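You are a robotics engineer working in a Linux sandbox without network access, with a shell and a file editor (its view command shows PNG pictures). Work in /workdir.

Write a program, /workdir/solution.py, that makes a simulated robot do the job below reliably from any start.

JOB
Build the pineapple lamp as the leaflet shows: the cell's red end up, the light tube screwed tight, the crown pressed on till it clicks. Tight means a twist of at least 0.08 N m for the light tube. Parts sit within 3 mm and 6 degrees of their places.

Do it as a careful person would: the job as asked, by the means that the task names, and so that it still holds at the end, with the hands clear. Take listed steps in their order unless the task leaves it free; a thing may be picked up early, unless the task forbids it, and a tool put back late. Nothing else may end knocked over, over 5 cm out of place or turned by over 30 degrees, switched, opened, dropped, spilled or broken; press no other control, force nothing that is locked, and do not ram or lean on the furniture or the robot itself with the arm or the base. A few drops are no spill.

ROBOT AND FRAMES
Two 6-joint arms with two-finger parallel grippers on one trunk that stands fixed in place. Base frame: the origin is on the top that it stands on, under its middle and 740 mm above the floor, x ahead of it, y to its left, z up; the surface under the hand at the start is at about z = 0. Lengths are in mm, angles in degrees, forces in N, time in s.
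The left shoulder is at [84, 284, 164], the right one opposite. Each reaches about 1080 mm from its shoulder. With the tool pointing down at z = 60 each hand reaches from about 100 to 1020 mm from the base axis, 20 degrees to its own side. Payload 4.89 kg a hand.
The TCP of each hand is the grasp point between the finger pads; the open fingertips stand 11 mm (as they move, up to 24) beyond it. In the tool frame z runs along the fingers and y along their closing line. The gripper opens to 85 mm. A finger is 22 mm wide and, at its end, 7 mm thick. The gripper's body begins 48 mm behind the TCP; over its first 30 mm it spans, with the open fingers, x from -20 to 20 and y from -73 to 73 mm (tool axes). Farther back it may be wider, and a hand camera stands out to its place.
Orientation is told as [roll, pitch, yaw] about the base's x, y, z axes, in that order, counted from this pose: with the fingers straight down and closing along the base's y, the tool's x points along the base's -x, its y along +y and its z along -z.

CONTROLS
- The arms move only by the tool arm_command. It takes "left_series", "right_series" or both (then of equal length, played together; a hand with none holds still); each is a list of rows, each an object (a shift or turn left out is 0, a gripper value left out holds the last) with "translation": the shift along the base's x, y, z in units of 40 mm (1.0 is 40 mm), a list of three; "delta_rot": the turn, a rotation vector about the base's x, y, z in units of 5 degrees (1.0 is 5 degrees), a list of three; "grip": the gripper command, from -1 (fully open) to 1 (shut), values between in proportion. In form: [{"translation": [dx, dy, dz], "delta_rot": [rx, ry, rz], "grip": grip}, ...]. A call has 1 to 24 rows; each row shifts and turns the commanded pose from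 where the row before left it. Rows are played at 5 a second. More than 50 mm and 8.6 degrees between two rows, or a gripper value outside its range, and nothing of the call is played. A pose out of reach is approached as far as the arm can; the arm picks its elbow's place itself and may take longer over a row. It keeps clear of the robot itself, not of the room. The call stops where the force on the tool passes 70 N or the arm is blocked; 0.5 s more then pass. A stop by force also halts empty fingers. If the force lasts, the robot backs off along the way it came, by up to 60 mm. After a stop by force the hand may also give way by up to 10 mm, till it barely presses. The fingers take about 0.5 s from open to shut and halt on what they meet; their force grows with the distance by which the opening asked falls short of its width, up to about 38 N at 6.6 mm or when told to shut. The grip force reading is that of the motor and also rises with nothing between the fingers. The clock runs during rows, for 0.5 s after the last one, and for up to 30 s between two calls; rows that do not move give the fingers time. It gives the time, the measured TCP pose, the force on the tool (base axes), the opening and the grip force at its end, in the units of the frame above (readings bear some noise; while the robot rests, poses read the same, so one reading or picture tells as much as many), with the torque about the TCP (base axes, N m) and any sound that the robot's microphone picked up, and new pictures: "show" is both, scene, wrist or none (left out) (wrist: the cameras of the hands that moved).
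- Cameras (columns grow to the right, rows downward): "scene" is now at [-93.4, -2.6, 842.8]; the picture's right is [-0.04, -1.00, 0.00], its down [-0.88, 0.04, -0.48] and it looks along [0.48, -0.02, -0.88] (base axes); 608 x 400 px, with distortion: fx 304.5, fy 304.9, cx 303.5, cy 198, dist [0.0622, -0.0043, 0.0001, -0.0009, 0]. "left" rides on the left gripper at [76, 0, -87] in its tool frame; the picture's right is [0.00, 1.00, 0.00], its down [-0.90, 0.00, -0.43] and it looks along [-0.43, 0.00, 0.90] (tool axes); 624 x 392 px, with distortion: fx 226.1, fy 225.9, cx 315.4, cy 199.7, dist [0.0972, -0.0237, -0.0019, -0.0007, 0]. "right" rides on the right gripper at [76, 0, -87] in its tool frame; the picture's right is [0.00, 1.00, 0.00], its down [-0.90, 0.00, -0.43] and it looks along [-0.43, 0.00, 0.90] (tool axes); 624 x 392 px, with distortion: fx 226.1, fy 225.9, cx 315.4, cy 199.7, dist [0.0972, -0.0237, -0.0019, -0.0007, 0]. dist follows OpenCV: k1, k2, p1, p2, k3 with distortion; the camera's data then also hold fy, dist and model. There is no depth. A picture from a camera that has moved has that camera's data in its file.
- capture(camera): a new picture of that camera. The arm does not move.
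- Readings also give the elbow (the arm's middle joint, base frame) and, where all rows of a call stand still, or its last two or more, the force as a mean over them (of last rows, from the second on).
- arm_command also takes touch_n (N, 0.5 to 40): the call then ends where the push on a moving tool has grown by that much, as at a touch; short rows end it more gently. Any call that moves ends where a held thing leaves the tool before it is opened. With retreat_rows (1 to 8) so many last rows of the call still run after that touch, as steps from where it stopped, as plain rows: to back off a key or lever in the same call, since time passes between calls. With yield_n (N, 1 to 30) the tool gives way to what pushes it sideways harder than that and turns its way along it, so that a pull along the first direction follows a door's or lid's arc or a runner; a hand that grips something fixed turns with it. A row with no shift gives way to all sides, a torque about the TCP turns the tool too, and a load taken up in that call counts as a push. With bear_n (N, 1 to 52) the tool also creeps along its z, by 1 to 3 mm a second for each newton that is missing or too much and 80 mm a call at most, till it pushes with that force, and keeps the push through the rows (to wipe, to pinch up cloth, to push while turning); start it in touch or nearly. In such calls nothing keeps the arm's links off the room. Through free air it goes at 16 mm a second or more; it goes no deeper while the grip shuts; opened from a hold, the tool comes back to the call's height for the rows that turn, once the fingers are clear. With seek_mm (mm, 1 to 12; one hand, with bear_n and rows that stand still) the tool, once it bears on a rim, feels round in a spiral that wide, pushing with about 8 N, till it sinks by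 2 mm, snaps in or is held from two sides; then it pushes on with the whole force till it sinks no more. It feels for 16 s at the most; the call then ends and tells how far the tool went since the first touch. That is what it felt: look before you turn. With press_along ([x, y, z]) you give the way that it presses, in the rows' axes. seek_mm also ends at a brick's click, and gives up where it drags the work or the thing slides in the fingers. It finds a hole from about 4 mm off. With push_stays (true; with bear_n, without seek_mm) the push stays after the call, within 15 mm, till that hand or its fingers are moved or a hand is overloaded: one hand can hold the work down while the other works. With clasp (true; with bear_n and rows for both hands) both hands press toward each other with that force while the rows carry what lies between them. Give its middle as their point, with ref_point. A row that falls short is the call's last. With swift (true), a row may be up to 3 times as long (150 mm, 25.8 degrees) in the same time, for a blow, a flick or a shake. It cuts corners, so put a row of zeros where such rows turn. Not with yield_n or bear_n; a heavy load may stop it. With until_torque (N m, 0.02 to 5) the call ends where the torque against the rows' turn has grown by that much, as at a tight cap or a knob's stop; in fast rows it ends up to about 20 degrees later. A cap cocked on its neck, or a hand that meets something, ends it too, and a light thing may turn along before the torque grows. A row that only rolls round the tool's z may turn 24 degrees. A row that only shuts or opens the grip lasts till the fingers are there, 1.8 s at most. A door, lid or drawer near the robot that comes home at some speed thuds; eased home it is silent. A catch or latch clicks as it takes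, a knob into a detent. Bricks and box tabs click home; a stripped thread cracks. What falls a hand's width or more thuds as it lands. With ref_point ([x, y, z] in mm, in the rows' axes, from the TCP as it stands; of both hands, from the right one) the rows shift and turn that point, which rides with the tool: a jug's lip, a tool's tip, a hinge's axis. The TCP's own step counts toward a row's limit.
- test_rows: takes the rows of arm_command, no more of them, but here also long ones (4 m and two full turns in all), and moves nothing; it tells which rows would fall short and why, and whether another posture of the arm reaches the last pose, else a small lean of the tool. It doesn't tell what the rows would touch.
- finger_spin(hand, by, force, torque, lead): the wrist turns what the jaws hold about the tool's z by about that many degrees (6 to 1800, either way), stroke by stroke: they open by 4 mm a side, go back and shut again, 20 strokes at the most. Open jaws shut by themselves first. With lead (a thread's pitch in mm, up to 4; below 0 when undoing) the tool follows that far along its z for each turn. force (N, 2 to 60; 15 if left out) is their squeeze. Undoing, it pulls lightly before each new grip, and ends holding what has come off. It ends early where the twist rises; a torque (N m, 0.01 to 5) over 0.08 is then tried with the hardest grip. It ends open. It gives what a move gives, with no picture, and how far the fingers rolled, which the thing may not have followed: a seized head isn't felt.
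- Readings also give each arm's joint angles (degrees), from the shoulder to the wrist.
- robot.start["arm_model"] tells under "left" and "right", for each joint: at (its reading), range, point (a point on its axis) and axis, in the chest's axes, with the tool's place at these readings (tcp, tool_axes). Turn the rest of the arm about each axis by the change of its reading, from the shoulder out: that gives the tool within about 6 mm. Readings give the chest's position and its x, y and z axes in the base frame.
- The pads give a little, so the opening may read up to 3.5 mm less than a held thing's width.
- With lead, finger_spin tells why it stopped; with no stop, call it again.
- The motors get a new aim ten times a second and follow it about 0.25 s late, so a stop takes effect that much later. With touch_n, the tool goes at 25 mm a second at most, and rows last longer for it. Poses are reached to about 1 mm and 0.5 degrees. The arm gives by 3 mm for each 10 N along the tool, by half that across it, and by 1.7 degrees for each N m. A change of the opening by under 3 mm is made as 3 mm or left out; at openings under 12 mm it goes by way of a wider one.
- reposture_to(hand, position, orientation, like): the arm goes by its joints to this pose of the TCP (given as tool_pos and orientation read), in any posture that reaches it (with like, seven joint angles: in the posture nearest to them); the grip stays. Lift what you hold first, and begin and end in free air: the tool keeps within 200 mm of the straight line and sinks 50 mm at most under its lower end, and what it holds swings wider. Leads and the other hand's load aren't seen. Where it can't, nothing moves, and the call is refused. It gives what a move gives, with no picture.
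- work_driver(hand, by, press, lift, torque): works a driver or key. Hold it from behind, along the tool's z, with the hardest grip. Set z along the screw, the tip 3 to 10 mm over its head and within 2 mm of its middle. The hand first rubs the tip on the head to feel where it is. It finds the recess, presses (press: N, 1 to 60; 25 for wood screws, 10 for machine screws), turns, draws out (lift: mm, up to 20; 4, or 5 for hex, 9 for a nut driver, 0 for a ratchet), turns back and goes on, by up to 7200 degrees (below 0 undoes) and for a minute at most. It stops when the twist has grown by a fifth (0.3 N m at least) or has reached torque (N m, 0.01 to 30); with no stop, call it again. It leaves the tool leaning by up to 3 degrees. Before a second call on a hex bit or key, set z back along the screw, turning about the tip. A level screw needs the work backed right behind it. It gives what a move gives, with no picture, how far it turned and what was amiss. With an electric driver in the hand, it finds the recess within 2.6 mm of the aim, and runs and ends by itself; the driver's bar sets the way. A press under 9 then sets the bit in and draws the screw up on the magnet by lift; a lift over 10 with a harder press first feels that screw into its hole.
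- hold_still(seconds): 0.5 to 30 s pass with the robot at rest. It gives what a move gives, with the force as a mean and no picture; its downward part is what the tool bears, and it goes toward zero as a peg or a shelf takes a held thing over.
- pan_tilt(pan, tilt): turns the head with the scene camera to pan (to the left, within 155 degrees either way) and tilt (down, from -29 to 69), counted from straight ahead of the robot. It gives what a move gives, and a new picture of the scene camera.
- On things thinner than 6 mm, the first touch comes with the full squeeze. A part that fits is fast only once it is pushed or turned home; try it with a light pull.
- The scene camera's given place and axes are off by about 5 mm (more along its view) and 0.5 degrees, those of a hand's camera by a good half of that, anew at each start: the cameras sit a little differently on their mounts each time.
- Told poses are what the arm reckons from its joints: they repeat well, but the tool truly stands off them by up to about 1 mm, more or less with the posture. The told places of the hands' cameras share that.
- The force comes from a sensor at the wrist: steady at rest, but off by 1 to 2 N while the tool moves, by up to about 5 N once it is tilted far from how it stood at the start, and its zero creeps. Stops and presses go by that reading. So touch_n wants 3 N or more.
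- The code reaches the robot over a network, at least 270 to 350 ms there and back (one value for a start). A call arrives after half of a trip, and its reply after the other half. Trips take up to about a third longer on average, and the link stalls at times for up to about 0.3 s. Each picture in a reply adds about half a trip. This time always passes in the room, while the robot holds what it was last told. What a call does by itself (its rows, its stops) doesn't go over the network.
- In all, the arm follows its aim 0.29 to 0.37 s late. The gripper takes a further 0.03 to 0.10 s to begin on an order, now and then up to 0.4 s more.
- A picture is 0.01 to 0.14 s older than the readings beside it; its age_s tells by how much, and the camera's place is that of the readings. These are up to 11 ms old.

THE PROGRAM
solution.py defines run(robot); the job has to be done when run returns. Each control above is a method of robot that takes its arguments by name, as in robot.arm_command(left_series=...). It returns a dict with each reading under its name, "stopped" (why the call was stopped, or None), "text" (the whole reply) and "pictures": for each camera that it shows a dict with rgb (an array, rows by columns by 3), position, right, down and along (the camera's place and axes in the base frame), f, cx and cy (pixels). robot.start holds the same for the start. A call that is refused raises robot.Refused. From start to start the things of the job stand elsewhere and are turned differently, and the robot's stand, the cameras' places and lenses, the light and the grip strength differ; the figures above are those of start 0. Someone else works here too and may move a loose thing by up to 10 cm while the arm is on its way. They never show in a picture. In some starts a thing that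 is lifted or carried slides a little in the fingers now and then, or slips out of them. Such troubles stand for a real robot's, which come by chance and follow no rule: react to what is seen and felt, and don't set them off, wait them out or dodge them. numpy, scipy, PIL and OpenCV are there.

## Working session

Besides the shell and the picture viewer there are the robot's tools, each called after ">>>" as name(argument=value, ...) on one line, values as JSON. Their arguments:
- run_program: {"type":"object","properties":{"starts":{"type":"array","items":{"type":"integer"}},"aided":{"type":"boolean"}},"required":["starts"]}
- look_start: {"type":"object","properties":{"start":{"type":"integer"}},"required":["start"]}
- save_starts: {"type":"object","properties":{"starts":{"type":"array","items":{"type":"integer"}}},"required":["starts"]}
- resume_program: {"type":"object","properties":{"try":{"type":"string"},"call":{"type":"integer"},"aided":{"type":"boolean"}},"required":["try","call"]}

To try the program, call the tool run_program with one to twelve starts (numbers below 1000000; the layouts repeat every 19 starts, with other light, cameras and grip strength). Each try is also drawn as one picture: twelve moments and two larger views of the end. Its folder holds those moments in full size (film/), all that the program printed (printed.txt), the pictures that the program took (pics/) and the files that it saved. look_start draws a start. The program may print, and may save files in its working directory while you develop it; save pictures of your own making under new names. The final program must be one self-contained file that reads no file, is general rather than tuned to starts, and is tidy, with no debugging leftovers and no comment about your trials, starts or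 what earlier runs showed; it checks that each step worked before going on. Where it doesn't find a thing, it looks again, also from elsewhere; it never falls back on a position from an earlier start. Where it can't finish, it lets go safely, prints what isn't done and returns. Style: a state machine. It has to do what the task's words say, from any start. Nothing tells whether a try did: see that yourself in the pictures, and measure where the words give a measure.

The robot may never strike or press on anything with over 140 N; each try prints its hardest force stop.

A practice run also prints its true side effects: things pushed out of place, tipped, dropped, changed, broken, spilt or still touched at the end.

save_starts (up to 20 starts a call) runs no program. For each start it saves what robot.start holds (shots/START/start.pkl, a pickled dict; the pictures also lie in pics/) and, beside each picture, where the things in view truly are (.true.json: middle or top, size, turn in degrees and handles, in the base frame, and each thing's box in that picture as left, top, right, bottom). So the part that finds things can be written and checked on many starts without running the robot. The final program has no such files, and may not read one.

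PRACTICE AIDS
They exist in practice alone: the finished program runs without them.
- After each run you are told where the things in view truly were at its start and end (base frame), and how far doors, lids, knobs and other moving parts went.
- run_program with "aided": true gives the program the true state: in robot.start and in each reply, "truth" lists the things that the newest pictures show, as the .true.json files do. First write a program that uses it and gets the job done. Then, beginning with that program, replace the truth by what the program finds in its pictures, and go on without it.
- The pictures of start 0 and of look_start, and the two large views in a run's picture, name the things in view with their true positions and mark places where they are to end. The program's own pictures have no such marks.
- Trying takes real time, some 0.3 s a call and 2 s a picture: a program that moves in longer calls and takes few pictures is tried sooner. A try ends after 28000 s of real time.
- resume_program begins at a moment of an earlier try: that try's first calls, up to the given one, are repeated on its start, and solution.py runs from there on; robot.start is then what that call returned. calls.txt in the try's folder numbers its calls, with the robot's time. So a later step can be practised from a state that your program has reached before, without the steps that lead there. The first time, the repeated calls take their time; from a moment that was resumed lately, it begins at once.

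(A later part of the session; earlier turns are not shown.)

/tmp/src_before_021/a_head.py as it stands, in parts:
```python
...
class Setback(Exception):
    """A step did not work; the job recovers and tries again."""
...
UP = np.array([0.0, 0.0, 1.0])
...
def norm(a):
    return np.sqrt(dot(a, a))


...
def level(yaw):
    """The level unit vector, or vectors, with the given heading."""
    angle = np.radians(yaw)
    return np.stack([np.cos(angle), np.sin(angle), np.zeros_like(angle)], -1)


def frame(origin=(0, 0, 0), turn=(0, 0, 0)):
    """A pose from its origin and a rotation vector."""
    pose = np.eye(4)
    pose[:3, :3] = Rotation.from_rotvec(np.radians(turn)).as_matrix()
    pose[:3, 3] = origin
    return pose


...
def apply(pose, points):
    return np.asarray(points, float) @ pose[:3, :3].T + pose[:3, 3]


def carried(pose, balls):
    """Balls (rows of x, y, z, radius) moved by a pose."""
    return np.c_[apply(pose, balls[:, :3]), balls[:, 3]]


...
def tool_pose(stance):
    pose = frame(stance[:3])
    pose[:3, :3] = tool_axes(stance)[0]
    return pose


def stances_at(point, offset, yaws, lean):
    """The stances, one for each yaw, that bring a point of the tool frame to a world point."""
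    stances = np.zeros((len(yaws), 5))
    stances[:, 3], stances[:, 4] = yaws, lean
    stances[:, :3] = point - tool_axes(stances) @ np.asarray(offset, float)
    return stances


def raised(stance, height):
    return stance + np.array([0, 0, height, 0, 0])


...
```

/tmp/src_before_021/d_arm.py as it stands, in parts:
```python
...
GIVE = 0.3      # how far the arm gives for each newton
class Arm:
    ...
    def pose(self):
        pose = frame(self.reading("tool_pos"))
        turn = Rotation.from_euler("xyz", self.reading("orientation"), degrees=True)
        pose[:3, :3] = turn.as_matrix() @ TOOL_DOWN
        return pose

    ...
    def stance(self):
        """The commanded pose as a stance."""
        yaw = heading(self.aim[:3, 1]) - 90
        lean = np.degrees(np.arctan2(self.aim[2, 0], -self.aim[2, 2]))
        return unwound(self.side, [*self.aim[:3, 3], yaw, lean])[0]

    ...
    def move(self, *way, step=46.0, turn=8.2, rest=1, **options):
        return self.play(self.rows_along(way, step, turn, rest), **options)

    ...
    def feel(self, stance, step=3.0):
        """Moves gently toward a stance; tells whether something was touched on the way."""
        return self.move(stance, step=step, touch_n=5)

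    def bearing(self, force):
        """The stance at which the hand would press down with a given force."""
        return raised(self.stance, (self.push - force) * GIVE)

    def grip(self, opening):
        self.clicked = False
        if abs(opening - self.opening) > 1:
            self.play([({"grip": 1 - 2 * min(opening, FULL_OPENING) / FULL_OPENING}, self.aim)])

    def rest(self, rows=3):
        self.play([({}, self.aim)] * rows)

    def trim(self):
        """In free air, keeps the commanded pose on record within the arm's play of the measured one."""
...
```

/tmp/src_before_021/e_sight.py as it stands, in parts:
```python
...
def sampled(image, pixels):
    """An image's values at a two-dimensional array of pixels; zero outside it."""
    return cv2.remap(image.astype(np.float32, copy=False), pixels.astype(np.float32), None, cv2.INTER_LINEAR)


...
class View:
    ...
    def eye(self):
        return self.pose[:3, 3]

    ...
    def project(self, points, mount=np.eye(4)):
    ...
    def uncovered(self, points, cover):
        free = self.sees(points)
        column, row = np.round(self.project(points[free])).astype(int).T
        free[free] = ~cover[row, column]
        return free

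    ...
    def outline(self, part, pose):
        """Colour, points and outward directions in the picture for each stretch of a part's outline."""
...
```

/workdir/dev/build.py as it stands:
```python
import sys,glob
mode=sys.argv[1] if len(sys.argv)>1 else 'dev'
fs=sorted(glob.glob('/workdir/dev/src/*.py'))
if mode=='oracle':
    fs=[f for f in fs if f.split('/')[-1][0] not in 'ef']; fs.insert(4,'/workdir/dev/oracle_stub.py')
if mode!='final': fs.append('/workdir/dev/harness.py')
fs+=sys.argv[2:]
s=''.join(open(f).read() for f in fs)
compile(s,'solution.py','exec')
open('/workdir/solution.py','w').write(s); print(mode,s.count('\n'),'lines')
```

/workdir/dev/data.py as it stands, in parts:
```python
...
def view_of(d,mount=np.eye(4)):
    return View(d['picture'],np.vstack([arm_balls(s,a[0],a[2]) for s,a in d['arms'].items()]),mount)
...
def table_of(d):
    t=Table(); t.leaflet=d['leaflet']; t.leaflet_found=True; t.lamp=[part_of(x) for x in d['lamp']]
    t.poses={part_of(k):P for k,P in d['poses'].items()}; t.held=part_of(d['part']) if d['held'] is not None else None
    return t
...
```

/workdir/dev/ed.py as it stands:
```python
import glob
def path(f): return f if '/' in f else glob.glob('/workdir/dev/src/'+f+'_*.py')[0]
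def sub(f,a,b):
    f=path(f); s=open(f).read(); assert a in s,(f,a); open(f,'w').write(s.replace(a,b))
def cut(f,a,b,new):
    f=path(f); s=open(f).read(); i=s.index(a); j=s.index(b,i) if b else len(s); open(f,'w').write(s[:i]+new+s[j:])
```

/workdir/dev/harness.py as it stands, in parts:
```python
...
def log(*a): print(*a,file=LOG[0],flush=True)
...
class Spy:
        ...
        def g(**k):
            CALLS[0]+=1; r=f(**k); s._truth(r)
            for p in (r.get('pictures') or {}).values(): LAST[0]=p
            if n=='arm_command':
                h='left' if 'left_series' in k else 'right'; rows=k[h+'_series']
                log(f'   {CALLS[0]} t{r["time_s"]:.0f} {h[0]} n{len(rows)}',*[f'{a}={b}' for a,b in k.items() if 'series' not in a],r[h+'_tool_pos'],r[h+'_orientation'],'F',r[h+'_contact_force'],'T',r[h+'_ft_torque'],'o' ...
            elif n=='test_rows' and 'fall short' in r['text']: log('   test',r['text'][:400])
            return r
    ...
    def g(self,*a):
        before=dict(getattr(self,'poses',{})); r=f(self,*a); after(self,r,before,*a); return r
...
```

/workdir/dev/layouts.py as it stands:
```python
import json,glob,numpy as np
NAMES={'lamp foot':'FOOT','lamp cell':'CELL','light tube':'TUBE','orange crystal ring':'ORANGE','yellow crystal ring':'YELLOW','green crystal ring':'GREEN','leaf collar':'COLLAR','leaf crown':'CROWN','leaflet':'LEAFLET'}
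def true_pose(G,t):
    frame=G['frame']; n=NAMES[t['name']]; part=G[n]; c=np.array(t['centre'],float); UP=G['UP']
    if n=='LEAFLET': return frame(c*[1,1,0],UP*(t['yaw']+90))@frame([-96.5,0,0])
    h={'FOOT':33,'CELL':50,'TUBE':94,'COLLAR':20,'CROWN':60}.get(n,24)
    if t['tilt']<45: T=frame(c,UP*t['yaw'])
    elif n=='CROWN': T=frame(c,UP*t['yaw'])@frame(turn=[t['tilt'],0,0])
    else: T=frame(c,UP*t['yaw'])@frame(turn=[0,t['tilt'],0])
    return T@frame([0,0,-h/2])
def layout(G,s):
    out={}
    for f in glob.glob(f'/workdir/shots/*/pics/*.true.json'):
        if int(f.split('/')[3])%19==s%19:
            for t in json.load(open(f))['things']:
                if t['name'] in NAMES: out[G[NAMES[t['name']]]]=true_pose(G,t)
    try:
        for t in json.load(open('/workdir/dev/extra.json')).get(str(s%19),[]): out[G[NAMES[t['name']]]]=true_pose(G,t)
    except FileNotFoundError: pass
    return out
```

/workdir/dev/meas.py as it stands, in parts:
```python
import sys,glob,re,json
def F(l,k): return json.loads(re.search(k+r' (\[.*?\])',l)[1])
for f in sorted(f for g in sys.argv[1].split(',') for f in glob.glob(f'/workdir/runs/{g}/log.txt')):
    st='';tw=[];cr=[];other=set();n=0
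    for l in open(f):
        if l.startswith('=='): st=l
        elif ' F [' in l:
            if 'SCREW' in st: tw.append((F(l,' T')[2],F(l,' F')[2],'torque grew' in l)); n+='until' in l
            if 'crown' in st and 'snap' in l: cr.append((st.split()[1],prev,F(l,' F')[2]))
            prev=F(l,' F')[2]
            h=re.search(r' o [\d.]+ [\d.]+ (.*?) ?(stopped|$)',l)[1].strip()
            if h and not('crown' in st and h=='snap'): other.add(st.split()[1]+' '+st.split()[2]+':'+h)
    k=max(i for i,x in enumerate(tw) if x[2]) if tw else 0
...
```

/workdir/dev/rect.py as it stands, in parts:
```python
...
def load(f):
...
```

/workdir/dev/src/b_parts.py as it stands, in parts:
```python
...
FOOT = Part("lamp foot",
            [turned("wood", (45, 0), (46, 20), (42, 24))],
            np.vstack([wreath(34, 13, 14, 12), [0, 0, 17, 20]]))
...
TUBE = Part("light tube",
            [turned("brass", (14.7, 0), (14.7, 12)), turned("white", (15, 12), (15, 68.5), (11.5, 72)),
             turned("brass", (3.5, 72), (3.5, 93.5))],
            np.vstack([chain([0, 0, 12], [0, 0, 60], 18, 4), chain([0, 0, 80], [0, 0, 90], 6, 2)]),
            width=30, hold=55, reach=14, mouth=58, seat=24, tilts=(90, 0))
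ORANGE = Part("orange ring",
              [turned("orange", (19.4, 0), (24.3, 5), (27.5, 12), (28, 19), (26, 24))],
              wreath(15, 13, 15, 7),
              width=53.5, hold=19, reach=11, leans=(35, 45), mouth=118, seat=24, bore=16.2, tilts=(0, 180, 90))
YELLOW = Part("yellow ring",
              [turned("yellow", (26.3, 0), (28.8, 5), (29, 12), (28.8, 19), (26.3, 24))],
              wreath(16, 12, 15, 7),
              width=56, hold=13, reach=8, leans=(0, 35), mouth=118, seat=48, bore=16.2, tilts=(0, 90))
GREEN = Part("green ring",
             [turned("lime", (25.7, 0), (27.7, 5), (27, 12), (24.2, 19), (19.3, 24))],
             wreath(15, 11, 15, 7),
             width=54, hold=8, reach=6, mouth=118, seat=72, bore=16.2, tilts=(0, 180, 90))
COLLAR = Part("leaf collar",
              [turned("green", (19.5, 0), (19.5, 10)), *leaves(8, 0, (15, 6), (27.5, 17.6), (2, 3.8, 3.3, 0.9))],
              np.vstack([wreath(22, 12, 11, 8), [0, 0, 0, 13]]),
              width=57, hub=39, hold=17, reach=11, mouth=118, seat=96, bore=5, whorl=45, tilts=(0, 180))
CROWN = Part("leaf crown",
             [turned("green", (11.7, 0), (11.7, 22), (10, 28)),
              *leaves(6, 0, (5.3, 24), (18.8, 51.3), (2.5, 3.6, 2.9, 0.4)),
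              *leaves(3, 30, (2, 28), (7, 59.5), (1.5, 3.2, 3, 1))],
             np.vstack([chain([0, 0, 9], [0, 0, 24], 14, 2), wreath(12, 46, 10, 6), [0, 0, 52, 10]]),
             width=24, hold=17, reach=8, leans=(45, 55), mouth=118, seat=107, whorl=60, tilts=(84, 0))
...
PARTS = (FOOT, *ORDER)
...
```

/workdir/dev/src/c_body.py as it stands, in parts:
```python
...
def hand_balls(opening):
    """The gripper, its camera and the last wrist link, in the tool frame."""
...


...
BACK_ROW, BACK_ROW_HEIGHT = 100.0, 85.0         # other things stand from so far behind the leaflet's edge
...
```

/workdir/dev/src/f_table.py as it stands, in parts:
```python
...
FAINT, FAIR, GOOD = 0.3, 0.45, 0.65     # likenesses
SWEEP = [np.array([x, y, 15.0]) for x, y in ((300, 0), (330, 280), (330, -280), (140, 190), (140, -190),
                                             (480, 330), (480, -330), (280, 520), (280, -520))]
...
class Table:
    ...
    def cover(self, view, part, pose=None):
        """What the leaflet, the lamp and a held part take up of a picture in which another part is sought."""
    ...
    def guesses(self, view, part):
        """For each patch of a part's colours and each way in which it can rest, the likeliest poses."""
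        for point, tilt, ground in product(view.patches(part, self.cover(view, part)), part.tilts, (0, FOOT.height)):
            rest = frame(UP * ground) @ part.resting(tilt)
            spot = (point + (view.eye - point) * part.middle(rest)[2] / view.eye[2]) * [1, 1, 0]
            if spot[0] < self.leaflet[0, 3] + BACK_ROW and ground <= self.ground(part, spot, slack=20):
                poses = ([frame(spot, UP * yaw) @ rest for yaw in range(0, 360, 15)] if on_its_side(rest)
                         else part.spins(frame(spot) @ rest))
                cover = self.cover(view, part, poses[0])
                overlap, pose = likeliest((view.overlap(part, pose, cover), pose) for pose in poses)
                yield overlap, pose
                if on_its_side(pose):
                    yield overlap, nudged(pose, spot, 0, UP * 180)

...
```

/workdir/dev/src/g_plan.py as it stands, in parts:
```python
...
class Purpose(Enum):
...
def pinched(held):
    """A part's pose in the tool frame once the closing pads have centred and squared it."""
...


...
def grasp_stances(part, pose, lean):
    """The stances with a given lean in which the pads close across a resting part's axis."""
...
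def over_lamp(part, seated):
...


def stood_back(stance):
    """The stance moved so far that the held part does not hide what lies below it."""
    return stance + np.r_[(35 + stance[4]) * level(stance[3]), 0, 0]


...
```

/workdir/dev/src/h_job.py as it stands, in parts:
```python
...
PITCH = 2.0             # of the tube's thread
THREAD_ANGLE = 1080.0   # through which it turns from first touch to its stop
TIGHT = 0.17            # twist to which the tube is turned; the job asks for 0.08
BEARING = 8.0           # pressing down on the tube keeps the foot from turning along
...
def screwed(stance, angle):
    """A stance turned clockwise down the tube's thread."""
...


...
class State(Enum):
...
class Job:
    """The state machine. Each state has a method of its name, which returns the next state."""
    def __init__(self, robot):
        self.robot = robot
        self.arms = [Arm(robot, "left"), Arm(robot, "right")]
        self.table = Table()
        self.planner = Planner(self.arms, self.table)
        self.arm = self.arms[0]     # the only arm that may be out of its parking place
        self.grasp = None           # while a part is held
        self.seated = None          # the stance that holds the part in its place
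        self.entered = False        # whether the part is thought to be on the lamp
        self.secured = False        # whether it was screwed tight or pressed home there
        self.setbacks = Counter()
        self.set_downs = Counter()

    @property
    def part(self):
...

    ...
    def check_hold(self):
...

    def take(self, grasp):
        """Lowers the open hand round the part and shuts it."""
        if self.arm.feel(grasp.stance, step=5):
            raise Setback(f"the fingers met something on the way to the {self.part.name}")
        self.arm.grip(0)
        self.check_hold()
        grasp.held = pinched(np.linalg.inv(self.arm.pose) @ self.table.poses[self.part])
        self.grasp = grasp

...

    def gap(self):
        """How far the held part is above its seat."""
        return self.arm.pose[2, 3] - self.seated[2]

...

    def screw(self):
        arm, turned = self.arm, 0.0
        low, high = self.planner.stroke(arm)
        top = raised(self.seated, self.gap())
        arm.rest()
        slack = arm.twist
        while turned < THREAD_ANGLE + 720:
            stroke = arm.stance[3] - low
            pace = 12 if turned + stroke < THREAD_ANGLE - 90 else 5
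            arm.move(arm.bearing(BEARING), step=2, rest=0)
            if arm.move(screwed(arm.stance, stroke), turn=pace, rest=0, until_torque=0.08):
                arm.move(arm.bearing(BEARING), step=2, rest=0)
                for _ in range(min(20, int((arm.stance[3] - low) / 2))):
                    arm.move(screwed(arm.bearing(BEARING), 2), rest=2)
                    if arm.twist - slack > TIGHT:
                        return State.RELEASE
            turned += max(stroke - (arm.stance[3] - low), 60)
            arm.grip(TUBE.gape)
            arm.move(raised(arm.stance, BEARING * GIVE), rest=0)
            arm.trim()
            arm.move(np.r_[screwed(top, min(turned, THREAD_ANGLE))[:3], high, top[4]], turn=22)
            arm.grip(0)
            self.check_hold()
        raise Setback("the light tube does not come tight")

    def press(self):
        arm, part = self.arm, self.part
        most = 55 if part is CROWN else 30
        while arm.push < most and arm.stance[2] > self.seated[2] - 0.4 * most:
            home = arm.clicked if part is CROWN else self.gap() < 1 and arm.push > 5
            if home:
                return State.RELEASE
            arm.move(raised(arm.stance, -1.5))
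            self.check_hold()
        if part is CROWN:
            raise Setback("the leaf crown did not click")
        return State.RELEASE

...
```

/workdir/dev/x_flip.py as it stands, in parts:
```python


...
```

View /workdir/v/m.png

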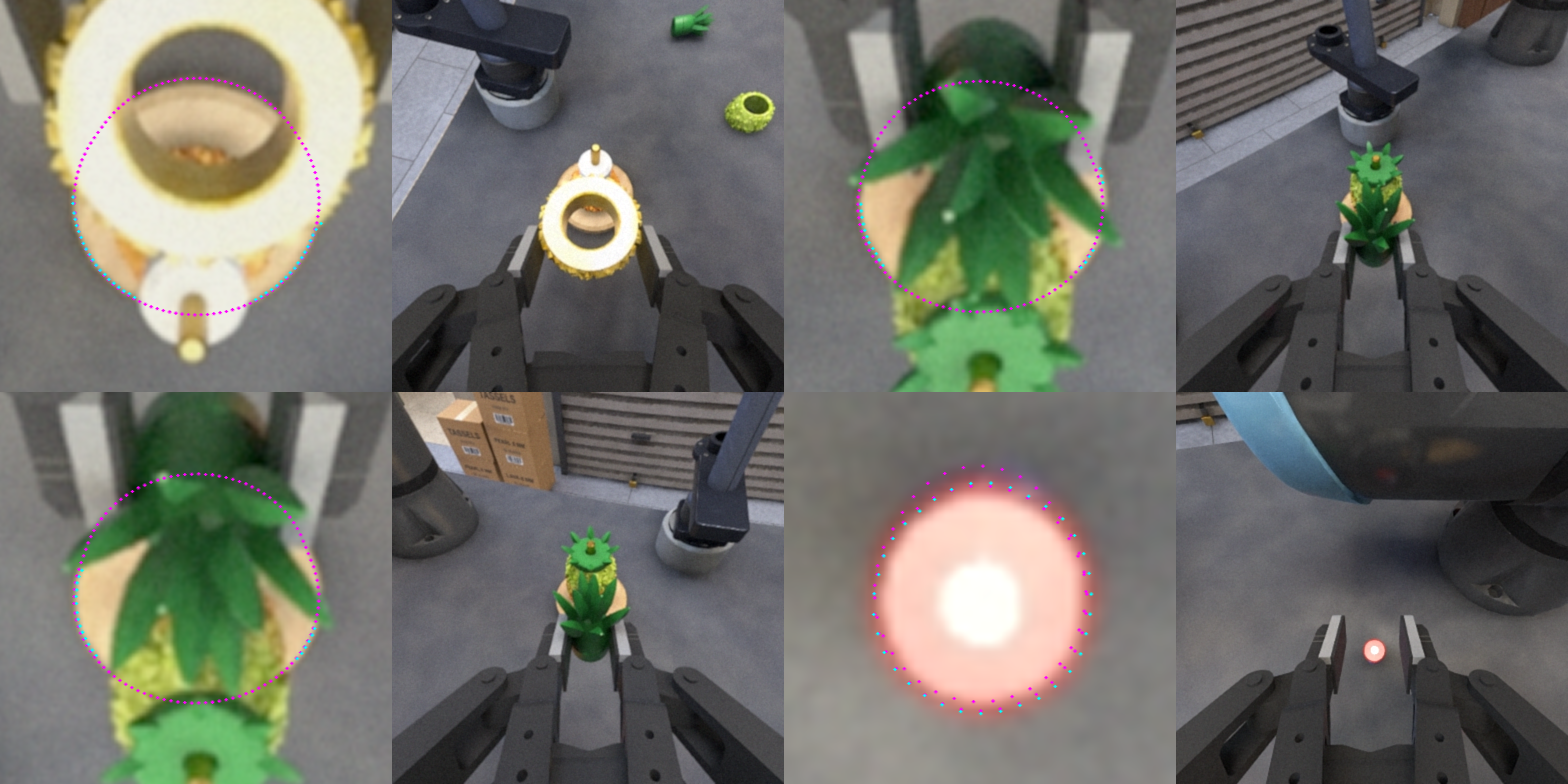

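```bash
cd /workdir/dev && export OMP_NUM_THREADS=1 && grep -B6 "^!! the fingers met" ../runs/022_start14/log.txt | cut -c1-140; python - <<'E'
exec(open('data.py').read())
d=pickle.load(open('/workdir/runs/025_start8/v082.pkl','rb')); v=view_of(d,d['mount']); t=table_of(d)
cam=np.linalg.inv(d['arms']['left'][1])@v.pose; F=t.poses[FOOT]
for p,leans in ((CROWN,(37,45,50,55,63)),(ORANGE,(27,35,45,53)),(YELLOW,(-8,0,20,35,43)),(GREEN,(0,8)),(COLLAR,(0,8))):
  t.lamp=list(PARTS[:PARTS.index(p)]); t.held=p
  for lean in leans:
    held=np.linalg.inv(tool_pose(grasp_stances(p,np.eye(4),lean)[0])); s=over_lamp(p,stances_at(F[:3,3]+UP*p.seat,held[:3,3],[-45],lean)[0]); o=[]
    for extra in (0,10,20,30,45):
        b=stood_back(s)+np.r_[extra*level(s[3]),0,0]; v.pose=tool_pose(b)@cam; rb=carried(tool_pose(b),hand_balls(p.width)); v.robot=rb[norm(rb[:,:3]-v.eye)>rb[:,3]+25]
        t.poses[p]=tool_pose(b)@held; c=t.cover(v,FOOT,F); pts=next(v.outline(FOOT,F))[1]; m=v.cover({FOOT:F}); m=cv2.erode(m.astype(np.uint8),np.ones((5,5)))>0
        o.append('%.2f/%.2f'%(v.uncovered(apply(F,pts),c).mean(),(m&~c).sum()/m.sum()))
    print(p.name,lean,o)
# the table's near edge
v=view_of(pickle.load(open('/workdir/runs/025_start8/v086.pkl','rb')))
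for y in (-200,-100,120):
    px=v.project(np.array([[x,y,0.] for x in range(-160,-20,10)])); print(y,sampled(v.rgb,px[None])[0].mean(1).round(1))
E
```

```text
   view 23 right
   update 2 leaflet [545. -49.] []
      truth yellow crystal ring [398.0, -344.0, 12.0] -171.0 0 [0.0, 24.0]
   157 t321 r n1 [409.6, -293.5, 70.4] [-0.2, 0.1, -0.1] F [0.2, 0.1, 1.2] T [-0.01, 0.03, 0.0] o 71.9 0.2  
      truth yellow crystal ring [394.0, -360.0, 12.0] -171.0 0 [0.0, 24.0]
   158 t324 r n11 touch_n=5 [409.5, -293.5, 39.1] [-0.3, 0.1, -0.1] F [-0.4, 1.3, 3.1] T [-0.18, -0.04, 0.0] o 72.5 0.7  stopped in row 9 (r
!! the fingers met something on the way to the yellow ring
leaf crown 37 ['0.46/0.23', '0.50/0.32', '0.67/0.38', '0.69/0.40', '0.69/0.42']
leaf crown 45 ['0.45/0.21', '0.50/0.19', '0.49/0.25', '0.46/0.34', '0.63/0.45']
leaf crown 50 ['0.37/0.19', '0.44/0.22', '0.51/0.21', '0.49/0.22', '0.46/0.35']
leaf crown 55 ['0.24/0.12', '0.32/0.18', '0.40/0.21', '0.51/0.22', '0.49/0.22']
leaf crown 63 ['0.08/0.06', '0.11/0.05', '0.16/0.08', '0.24/0.14', '0.35/0.19']
orange ring 27 ['0.78/0.57', '0.85/0.62', '0.92/0.64', '0.86/0.64', '0.83/0.64']
orange ring 35 ['0.59/0.41', '0.61/0.51', '0.66/0.60', '0.77/0.65', '0.83/0.67']
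orange ring 45 ['0.45/0.30', '0.49/0.37', '0.54/0.48', '0.61/0.57', '0.73/0.68']
orange ring 53 ['0.37/0.20', '0.42/0.27', '0.45/0.34', '0.52/0.43', '0.59/0.58']
yellow ring -8 ['0.84/0.47', '0.86/0.47', '0.91/0.47', '1.00/0.48', '0.83/0.48']
yellow ring 0 ['1.00/0.46', '1.00/0.48', '1.00/0.48', '1.00/0.48', '1.00/0.48']
yellow ring 20 ['0.81/0.39', '0.90/0.45', '1.00/0.46', '1.00/0.44', '0.87/0.41']
yellow ring 35 ['0.54/0.22', '0.58/0.27', '0.63/0.35', '0.70/0.42', '0.83/0.45']
yellow ring 43 ['0.44/0.16', '0.49/0.20', '0.54/0.26', '0.60/0.35', '0.70/0.46']
green ring 0 ['0.75/0.36', '0.79/0.34', '1.00/0.33', '1.00/0.32', '1.00/0.30']
green ring 8 ['1.00/0.31', '1.00/0.31', '1.00/0.31', '1.00/0.30', '1.00/0.29']
leaf collar 0 ['0.70/0.35', '0.71/0.32', '0.75/0.30', '1.00/0.28', '1.00/0.26']
leaf collar 8 ['0.79/0.28', '1.00/0.28', '1.00/0.27', '1.00/0.26', '0.76/0.24']
-200 [0.8 0.9 1.2 1.3 1.4 1.3 1.3 1.2 1.1 1.1 1.1 1.  1.1 1.1]
-100 [0.8 0.9 1.2 1.4 1.5 1.5 1.6 1.4 1.1 1.  1.1 1.  1.  1.1]
120 [0.9 1.  1.5 1.6 1.6 1.6 1.6 1.5 1.1 1.1 1.  1.  1.  1. ]
```

```bash
cd /workdir/dev && export OMP_NUM_THREADS=1 && python - <<'E'
from ed import *
sub('g','return stance + np.r_[(35 + stance[4]) * level(stance[3]), 0, 0]','return stance + np.r_[np.interp(stance[4], (0, 45, 65), (35, 80, 150)) * level(stance[3]), 0, 0]')
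sub('f','if spot[0] < self.leaflet[0, 3] + BACK_ROW and ground','if TABLE_EDGE < spot[0] < self.leaflet[0, 3] + BACK_ROW and ground')
sub('f','''SWEEP = [''','''TABLE_EDGE = -100.0                     # the table ends just behind the robot's stand
SWEEP = [''')
sub('h','''        if self.arm.feel(grasp.stance, step=5):
            raise Setback(f"the fingers met something on the way to the {self.part.name}")
        self.arm.grip(0)
        self.check_hold()
        grasp.held = pinched(np.linalg.inv(self.arm.pose) @ self.table.poses[self.part])
''','''        arm = self.arm
        if arm.feel(grasp.stance, step=5):
            if arm.pose[2, 3] > grasp.stance[2] + 3:
                raise Setback(f"the fingers met something on the way to the {self.part.name}")
            arm.move(raised(arm.stance, 2))
        arm.grip(0)
        self.check_hold()
        grasp.held = pinched(np.linalg.inv(arm.pose) @ self.table.poses[self.part])
''')
sub('h','''    def gap(self):''','''    def shift_grip(self, stance):
        """Lets go of the light tube and takes it again in another stance."""
        arm = self.arm
        arm.grip(TUBE.gape)
        arm.move(raised(arm.stance, BEARING * GIVE), rest=0)
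        arm.trim()
        arm.move(stance, turn=22 if abs(stance[4] - arm.stance[4]) < 0.5 else 8)
        arm.grip(0)
        self.check_hold()

    def gap(self):''')
cut('h','    def screw(self):','    def press(self):','''    def screw(self):
        arm, turned = self.arm, 0.0
        low, high = self.planner.stroke(arm)
        tube = tool_pose(raised(self.seated, self.gap())) @ self.grasp.held
        top = np.r_[grasp_stances(TUBE, frame(tube[:3, 3]), 0)[0, :3], high, 0]
        if norm(top[:2] - self.seated[:2]) > 1 or abs(self.seated[4]) > 1:      # it has slid in the fingers
            self.shift_grip(top)
        arm.rest()
        slack = arm.twist
        while turned < THREAD_ANGLE + 720:
            stroke = arm.stance[3] - low
            pace = 12 if turned + stroke < THREAD_ANGLE - 90 else 5
            arm.move(arm.bearing(BEARING), step=2, rest=0)
            if arm.move(screwed(arm.stance, stroke), turn=pace, rest=0, until_torque=0.08):
                arm.move(arm.bearing(BEARING), step=2, rest=0)
                for _ in range(min(20, int((arm.stance[3] - low) / 2))):
                    arm.move(screwed(arm.bearing(BEARING), 2), rest=2)
                    if arm.twist - slack > TIGHT:
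                        return State.RELEASE
            turned += max(stroke - (arm.stance[3] - low), 60)
            self.shift_grip(raised(top, -PITCH * min(turned, THREAD_ANGLE) / 360))
        raise Setback("the light tube does not come tight")

''')
E
cat > x_slide.py <<'E'


# ---- practice-only fault injection: grasps the tube off its axis
_take=Job.take
def take(self,g):
    if self.part is TUBE and g.purpose is Purpose.FIT and not self.seated is None and self.table.poses[TUBE][2,3]<5:
        g.stance=g.stance+np.r_[5*level(g.stance[3])+[0,0,3],0,5]; self.arm.move(raised(g.stance,46)); log('#### off-axis')
    _take(self,g)
Job.take=take
E
python build.py dev x_flip.py x_slide.py; python t_moved.py none 1
```

```text
dev 1829 lines
0 of 19
```

>>> run_program(starts=[8,11,13], aided=true)

```text
start 8: the program ran to its end; ended at 1062 s after 507 calls; force stops 0; side effects: none; picture: runs/026_start8/film.png
truly, at the start (base frame, mm): lamp foot middle [136.0, -119.0, 17.0], turned 94.0 degrees; lamp cell middle [447.0, -70.0, 25.0], turned 103.0 degrees; orange crystal ring middle [297.0, -164.0, 12.0], turned -68.0 degrees; yellow crystal ring middle [332.0, 188.0, 12.0], turned -5.0 degrees; green crystal ring middle [310.0, 50.0, 12.0], turned -112.0 degrees; leaf collar middle [402.0, 14.0, 10.0], turned -60.0 degrees; light tube middle [360.0, 391.0, 15.0], turned 144.0 degrees; leaf crown middle [213.0, 192.0, 15.0], turned 109.0 degrees; leaflet middle [637.0, 84.0, 133.0], turned -86.0 degrees; sealed bead pot middle [700.0, -360.0, 39.0], turned -90.0 degrees; sealed bead pot middle [710.0, 510.0, 39.0], turned -90.0 degrees; sealed bead pot middle [690.0, 600.0, 39.0], turned -90.0 degrees
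truly, at the end (base frame, mm): lamp foot middle [135.0, -120.0, 17.0], turned 47.0 degrees; orange crystal ring middle [136.0, -120.0, 36.0], turned -128.0 degrees; yellow crystal ring middle [135.0, -120.0, 60.0], turned 117.0 degrees; green crystal ring middle [135.0, -120.0, 84.0], turned 139.0 degrees; leaf collar middle [135.0, -120.0, 106.0], turned -125.0 degrees; leaf crown middle [135.0, -120.0, 137.0], turned -168.0 degrees
Setback: the cell is not between the pads
The cell is fitted.
The light tube is fitted.
Setback: the orange ring is not where it was
Setback: the orange ring is not between the pads
The orange ring is fitted.
Setback: the yellow ring is not where it was
Setback: the left arm stopped: stopped in row 8 (left hand): the held thing left the tool; the commanded pose is now the measured one
The yellow ring is fitted.
Setback: the green ring is not between the pads
The green ring is fitted.
Setback: the leaf collar is not between the pads
The leaf collar is fitted.
The leaf crown is fitted.
The lamp is built.
calls 507 real 1094 cpu 80

start 11: the program ran to its end; ended at 1092 s after 544 calls; force stops 0; side effects: none; picture: runs/026_start11/film.png
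truly, at the start (base frame, mm): lamp foot middle [122.0, 83.0, 17.0], turned 109.0 degrees; lamp cell middle [269.0, 117.0, 25.0], turned 131.0 degrees; orange crystal ring middle [251.0, -186.0, 12.0], turned 53.0 degrees; yellow crystal ring middle [278.0, 29.0, 12.0], turned 48.0 degrees; green crystal ring middle [111.0, -62.0, 12.0], turned 119.0 degrees; leaf collar middle [141.0, 243.0, 10.0], turned 16.0 degrees; leaf crown middle [26.0, -162.0, 15.0], turned 48.0 degrees; leaflet middle [456.0, 155.0, 133.0], turned -93.0 degrees; sealed bead pot middle [540.0, 600.0, 39.0], turned -90.0 degrees; sealed bead pot middle [560.0, 510.0, 39.0], turned -90.0 degrees; sealed bead pot middle [530.0, 880.0, 39.0], turned -90.0 degrees; sealed bead pot middle [550.0, -360.0, 39.0], turned -90.0 degrees
truly, at the end (base frame, mm): lamp foot middle [124.0, 83.0, 17.0], turned 88.0 degrees; yellow crystal ring middle [124.0, 83.0, 60.0], turned 45.0 degrees; green crystal ring middle [124.0, 83.0, 84.0], turned -60.0 degrees; leaf collar middle [124.0, 83.0, 106.0], turned 119.0 degrees; leaf crown middle [124.0, 83.0, 137.0], turned -15.0 degrees
Setback: the cell is not between the pads
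The cell is fitted.
The light tube is fitted.
Setback: the orange ring is not between the pads
The orange ring is fitted.
Setback: the yellow ring does not go in
The yellow ring is fitted.
Setback: the green ring is not between the pads
The green ring is fitted.
Setback: the leaf collar is not between the pads
The leaf collar is fitted.
The leaf crown is fitted.
The lamp is built.
calls 544 real 1206 cpu 81

start 13: the program ran to its end; ended at 919 s after 471 calls; force stops 0; side effects: none; picture: runs/026_start13/film.png
truly, at the start (base frame, mm): lamp foot middle [303.0, 259.0, 17.0], turned -160.0 degrees; lamp cell middle [133.0, 247.0, 25.0], turned -62.0 degrees; orange crystal ring middle [373.0, -200.0, 12.0], turned 83.0 degrees; yellow crystal ring middle [30.0, -146.0, 12.0], turned -101.0 degrees; green crystal ring middle [286.0, -264.0, 12.0], turned 88.0 degrees; leaf collar middle [241.0, 126.0, 10.0], turned 141.0 degrees; light tube middle [270.0, -106.0, 15.0], turned -92.0 degrees; leaf crown middle [132.0, -254.0, 15.0], turned -117.0 degrees; sealed bead pot middle [610.0, 410.0, 39.0], turned -90.0 degrees; leaflet middle [525.0, -36.0, 133.0], turned -90.0 degrees; sealed bead pot middle [590.0, 500.0, 39.0], turned -90.0 degrees; sealed bead pot middle [600.0, -460.0, 39.0], turned -90.0 degrees
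truly, at the end (base frame, mm): lamp foot middle [305.0, 260.0, 17.0], turned -165.0 degrees; orange crystal ring middle [305.0, 260.0, 36.0], turned -171.0 degrees; yellow crystal ring middle [305.0, 260.0, 60.0], turned -109.0 degrees; green crystal ring middle [305.0, 260.0, 84.0], turned -177.0 degrees; leaf collar middle [305.0, 260.0, 106.0], turned -142.0 degrees; leaf crown middle [305.0, 260.0, 137.0], turned -76.0 degrees
Setback: the cell is not where it was
Setback: the cell is not between the pads
The cell is fitted.
The light tube is fitted.
Setback: the orange ring is not between the pads
The orange ring is fitted.
Setback: the yellow ring has swivelled in the fingers
The yellow ring is fitted.
Setback: the green ring is not between the pads
The green ring is fitted.
Setback: the leaf collar is not between the pads
The leaf collar is fitted.
The leaf crown is fitted.
The lamp is built.
calls 471 real 981 cpu 68
```

```bash
cd /workdir/runs && awk '/VERIFY light/{exit} /off-axis/{f=1} f' 026_start8/log.txt | grep "truth lamp foot\|truth light\|until\|in_hand\|n3 \|gap" | cut -c1-135 | awk 'NR<22 || NR>44'; cd ../dev; python meas.py '026*'; awk '/does not go in/{exit} /PICK yellow/{f=1} f' ../runs/026_start11/log.txt | grep "truth yellow\|in_hand\|gap\|grasp\|locate" | cut -c1-110 | uniq | head -24
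```

```text
      truth light tube [189.0, 42.0, 109.0] -82.0 5 [61.0, 158.0]
      truth light tube [146.0, -158.0, 119.0] -112.0 0 [72.0, 166.0]
   in_hand light tube [-1.42  0.   67.81] slip [-0.09  0.   -0.02] 0.1 0.54
      truth light tube [136.0, -118.0, 119.0] -112.0 0 [72.0, 166.0]
      truth light tube [136.0, -119.0, 77.0] -111.0 0 [30.0, 124.0]
   gap 5.6
   gap 5.6
   gap 5.6
   179 t380 l n3 [135.2, -119.9, 95.0] [0.0, -0.2, 64.7] F [1.0, 0.0, 1.6] T [-0.02, -0.01, 0.01] o 29.9 46.6  
      truth lamp foot [136.0, -121.0, 17.0] 90.0 0 [0.0, 33.0]
      truth light tube [135.0, -121.0, 75.0] -31.0 0 [28.0, 122.0]
   181 t389 l n24 until_torque=0.08 [135.9, -121.1, 93.9] [0.2, 0.1, 145.2] F [1.8, -3.7, 10.5] T [0.01, 0.04, 0.04] o 29.9 46.3  
      truth lamp foot [138.0, -120.0, 17.0] 75.0 0 [0.0, 34.0]
      truth light tube [138.0, -120.0, 74.0] 49.0 1 [27.0, 121.0]
   187 t407 l n24 until_torque=0.08 [136.6, -119.1, 91.6] [-0.3, 0.1, 145.3] F [4.5, 2.2, 8.0] T [-0.03, -0.13, 0.05] o 29.7 46.9  
      truth light tube [136.0, -119.0, 75.0] 49.0 1 [27.0, 122.0]
      truth lamp foot [135.0, -120.0, 17.0] 69.0 0 [0.0, 33.0]
      truth light tube [135.0, -120.0, 73.0] 130.0 0 [25.0, 120.0]
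   193 t423 l n24 until_torque=0.08 [135.4, -120.0, 89.1] [0.4, 0.1, 145.4] F [-0.5, -1.0, 5.4] T [-0.18, 0.16, 0.03] o 29.9 46.7  
   199 t439 l n24 until_torque=0.08 [134.9, -119.7, 88.4] [0.0, -0.2, -52.8] F [-1.4, 0.8, 3.5] T [0.02, -0.1, 0.04] o 29.7 46.7  
   200 t445 l n24 until_torque=0.08 [134.9, -118.9, 88.1] [-0.2, -0.1, -170.7] F [-0.1, 2.6, 2.3] T [0.08, -0.15, 0.03] o 29.7 46.5  
t11 strokes 6 stops 1 twist -0.09 -0.07 0.15 0.14 0.15 0.26 snap [('PRESS', 20.7, 21.4)] {'ALIGN orange:thud', 'ALIGN leaf:thud', 'ALIGN green:thud'}
t13 strokes 5 stops 1 twist -0.10 -0.09 0.11 0.13 0.12 0.13 0.14 0.16 0.27 snap [('PRESS', 18.8, 22.8)] {'ALIGN orange:thud', 'ALIGN leaf:thud', 'ALIGN green:thud'}
rt8 strokes 7 stops 1 twist -0.09 -0.08 0.13 0.12 0.10 0.22 snap [('PRESS', 27.3, 31.0)] {'ALIGN orange:thud', 'ALIGN leaf:thud', 'ALIGN green:thud'}
   grasp right FIT [276.  36.  24. 105.  45.] 45
      truth yellow crystal ring [278.0, 28.0, 77.0] 48.0 0 [65.0, 89.0]
      truth yellow crystal ring [279.0, 9.0, 76.0] -45.0 90 [36.0, 117.0]
      truth yellow crystal ring [279.0, 8.0, 36.0] -45.0 90 [-4.0, 77.0]
      truth yellow crystal ring [285.0, 4.0, 29.0] -46.0 86 [-9.0, 68.0]
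      truth yellow crystal ring [281.0, 9.0, 28.0] -47.0 90 [-8.0, 64.0]
      truth yellow crystal ring [159.0, 143.0, 142.0] -14.0 2 [129.0, 155.0]
   in_hand yellow ring [-4.34 -0.   32.59] slip [ 7.14 -0.    9.84] -14.5 0.49
   locate lamp foot [124.   82.5  12. ] t0 h0
      truth yellow crystal ring [157.0, 139.0, 145.0] -15.0 15 [123.0, 166.0]
   in_hand yellow ring [-4.55 -0.   32.6 ] slip [-0.22 -0.    0.  ] 0.3 0.50
   locate lamp foot [123.9  82.3  12. ] t0 h0
      truth yellow crystal ring [125.0, 82.0, 144.0] -15.0 15 [123.0, 165.0]
      truth yellow crystal ring [124.0, 82.0, 109.0] -14.0 11 [90.0, 128.0]
   gap 48.7
      truth yellow crystal ring [124.0, 81.0, 113.0] -14.0 11 [94.0, 132.0]
      truth yellow crystal ring [124.0, 82.0, 108.0] -14.0 9 [90.0, 125.0]
   gap 47.0
      truth yellow crystal ring [124.0, 82.0, 112.0] -14.0 9 [94.0, 130.0]
      truth yellow crystal ring [122.0, 83.0, 106.0] -14.0 6 [90.0, 122.0]
   gap 44.9
      truth yellow crystal ring [123.0, 83.0, 110.0] -14.0 6 [94.0, 126.0]
      truth yellow crystal ring [123.0, 83.0, 104.0] -14.0 5 [88.0, 120.0]
   gap 43.3
```

```bash
cd /workdir/dev && cat build.py && wc -l src/*.py && python build.py dev && wc -l /workdir/solution.py && grep -n "x_flip\|inject" /workdir/solution.py | head
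```

```text
import sys,glob
mode=sys.argv[1] if len(sys.argv)>1 else 'dev'
fs=sorted(glob.glob('/workdir/dev/src/*.py'))
if mode=='oracle':
    fs=[f for f in fs if f.split('/')[-1][0] not in 'ef']; fs.insert(4,'/workdir/dev/oracle_stub.py')
if mode!='final': fs.append('/workdir/dev/harness.py')
fs+=sys.argv[2:]
s=''.join(open(f).read() for f in fs)
compile(s,'solution.py','exec')
open('/workdir/solution.py','w').write(s); print(mode,s.count('\n'),'lines')
  143 src/a_head.py
  111 src/b_parts.py
  235 src/c_body.py
  115 src/d_arm.py
  246 src/e_sight.py
  206 src/f_table.py
  226 src/g_plan.py
  454 src/h_job.py
 1736 total
dev 1804 lines
1804 /workdir/solution.py
```

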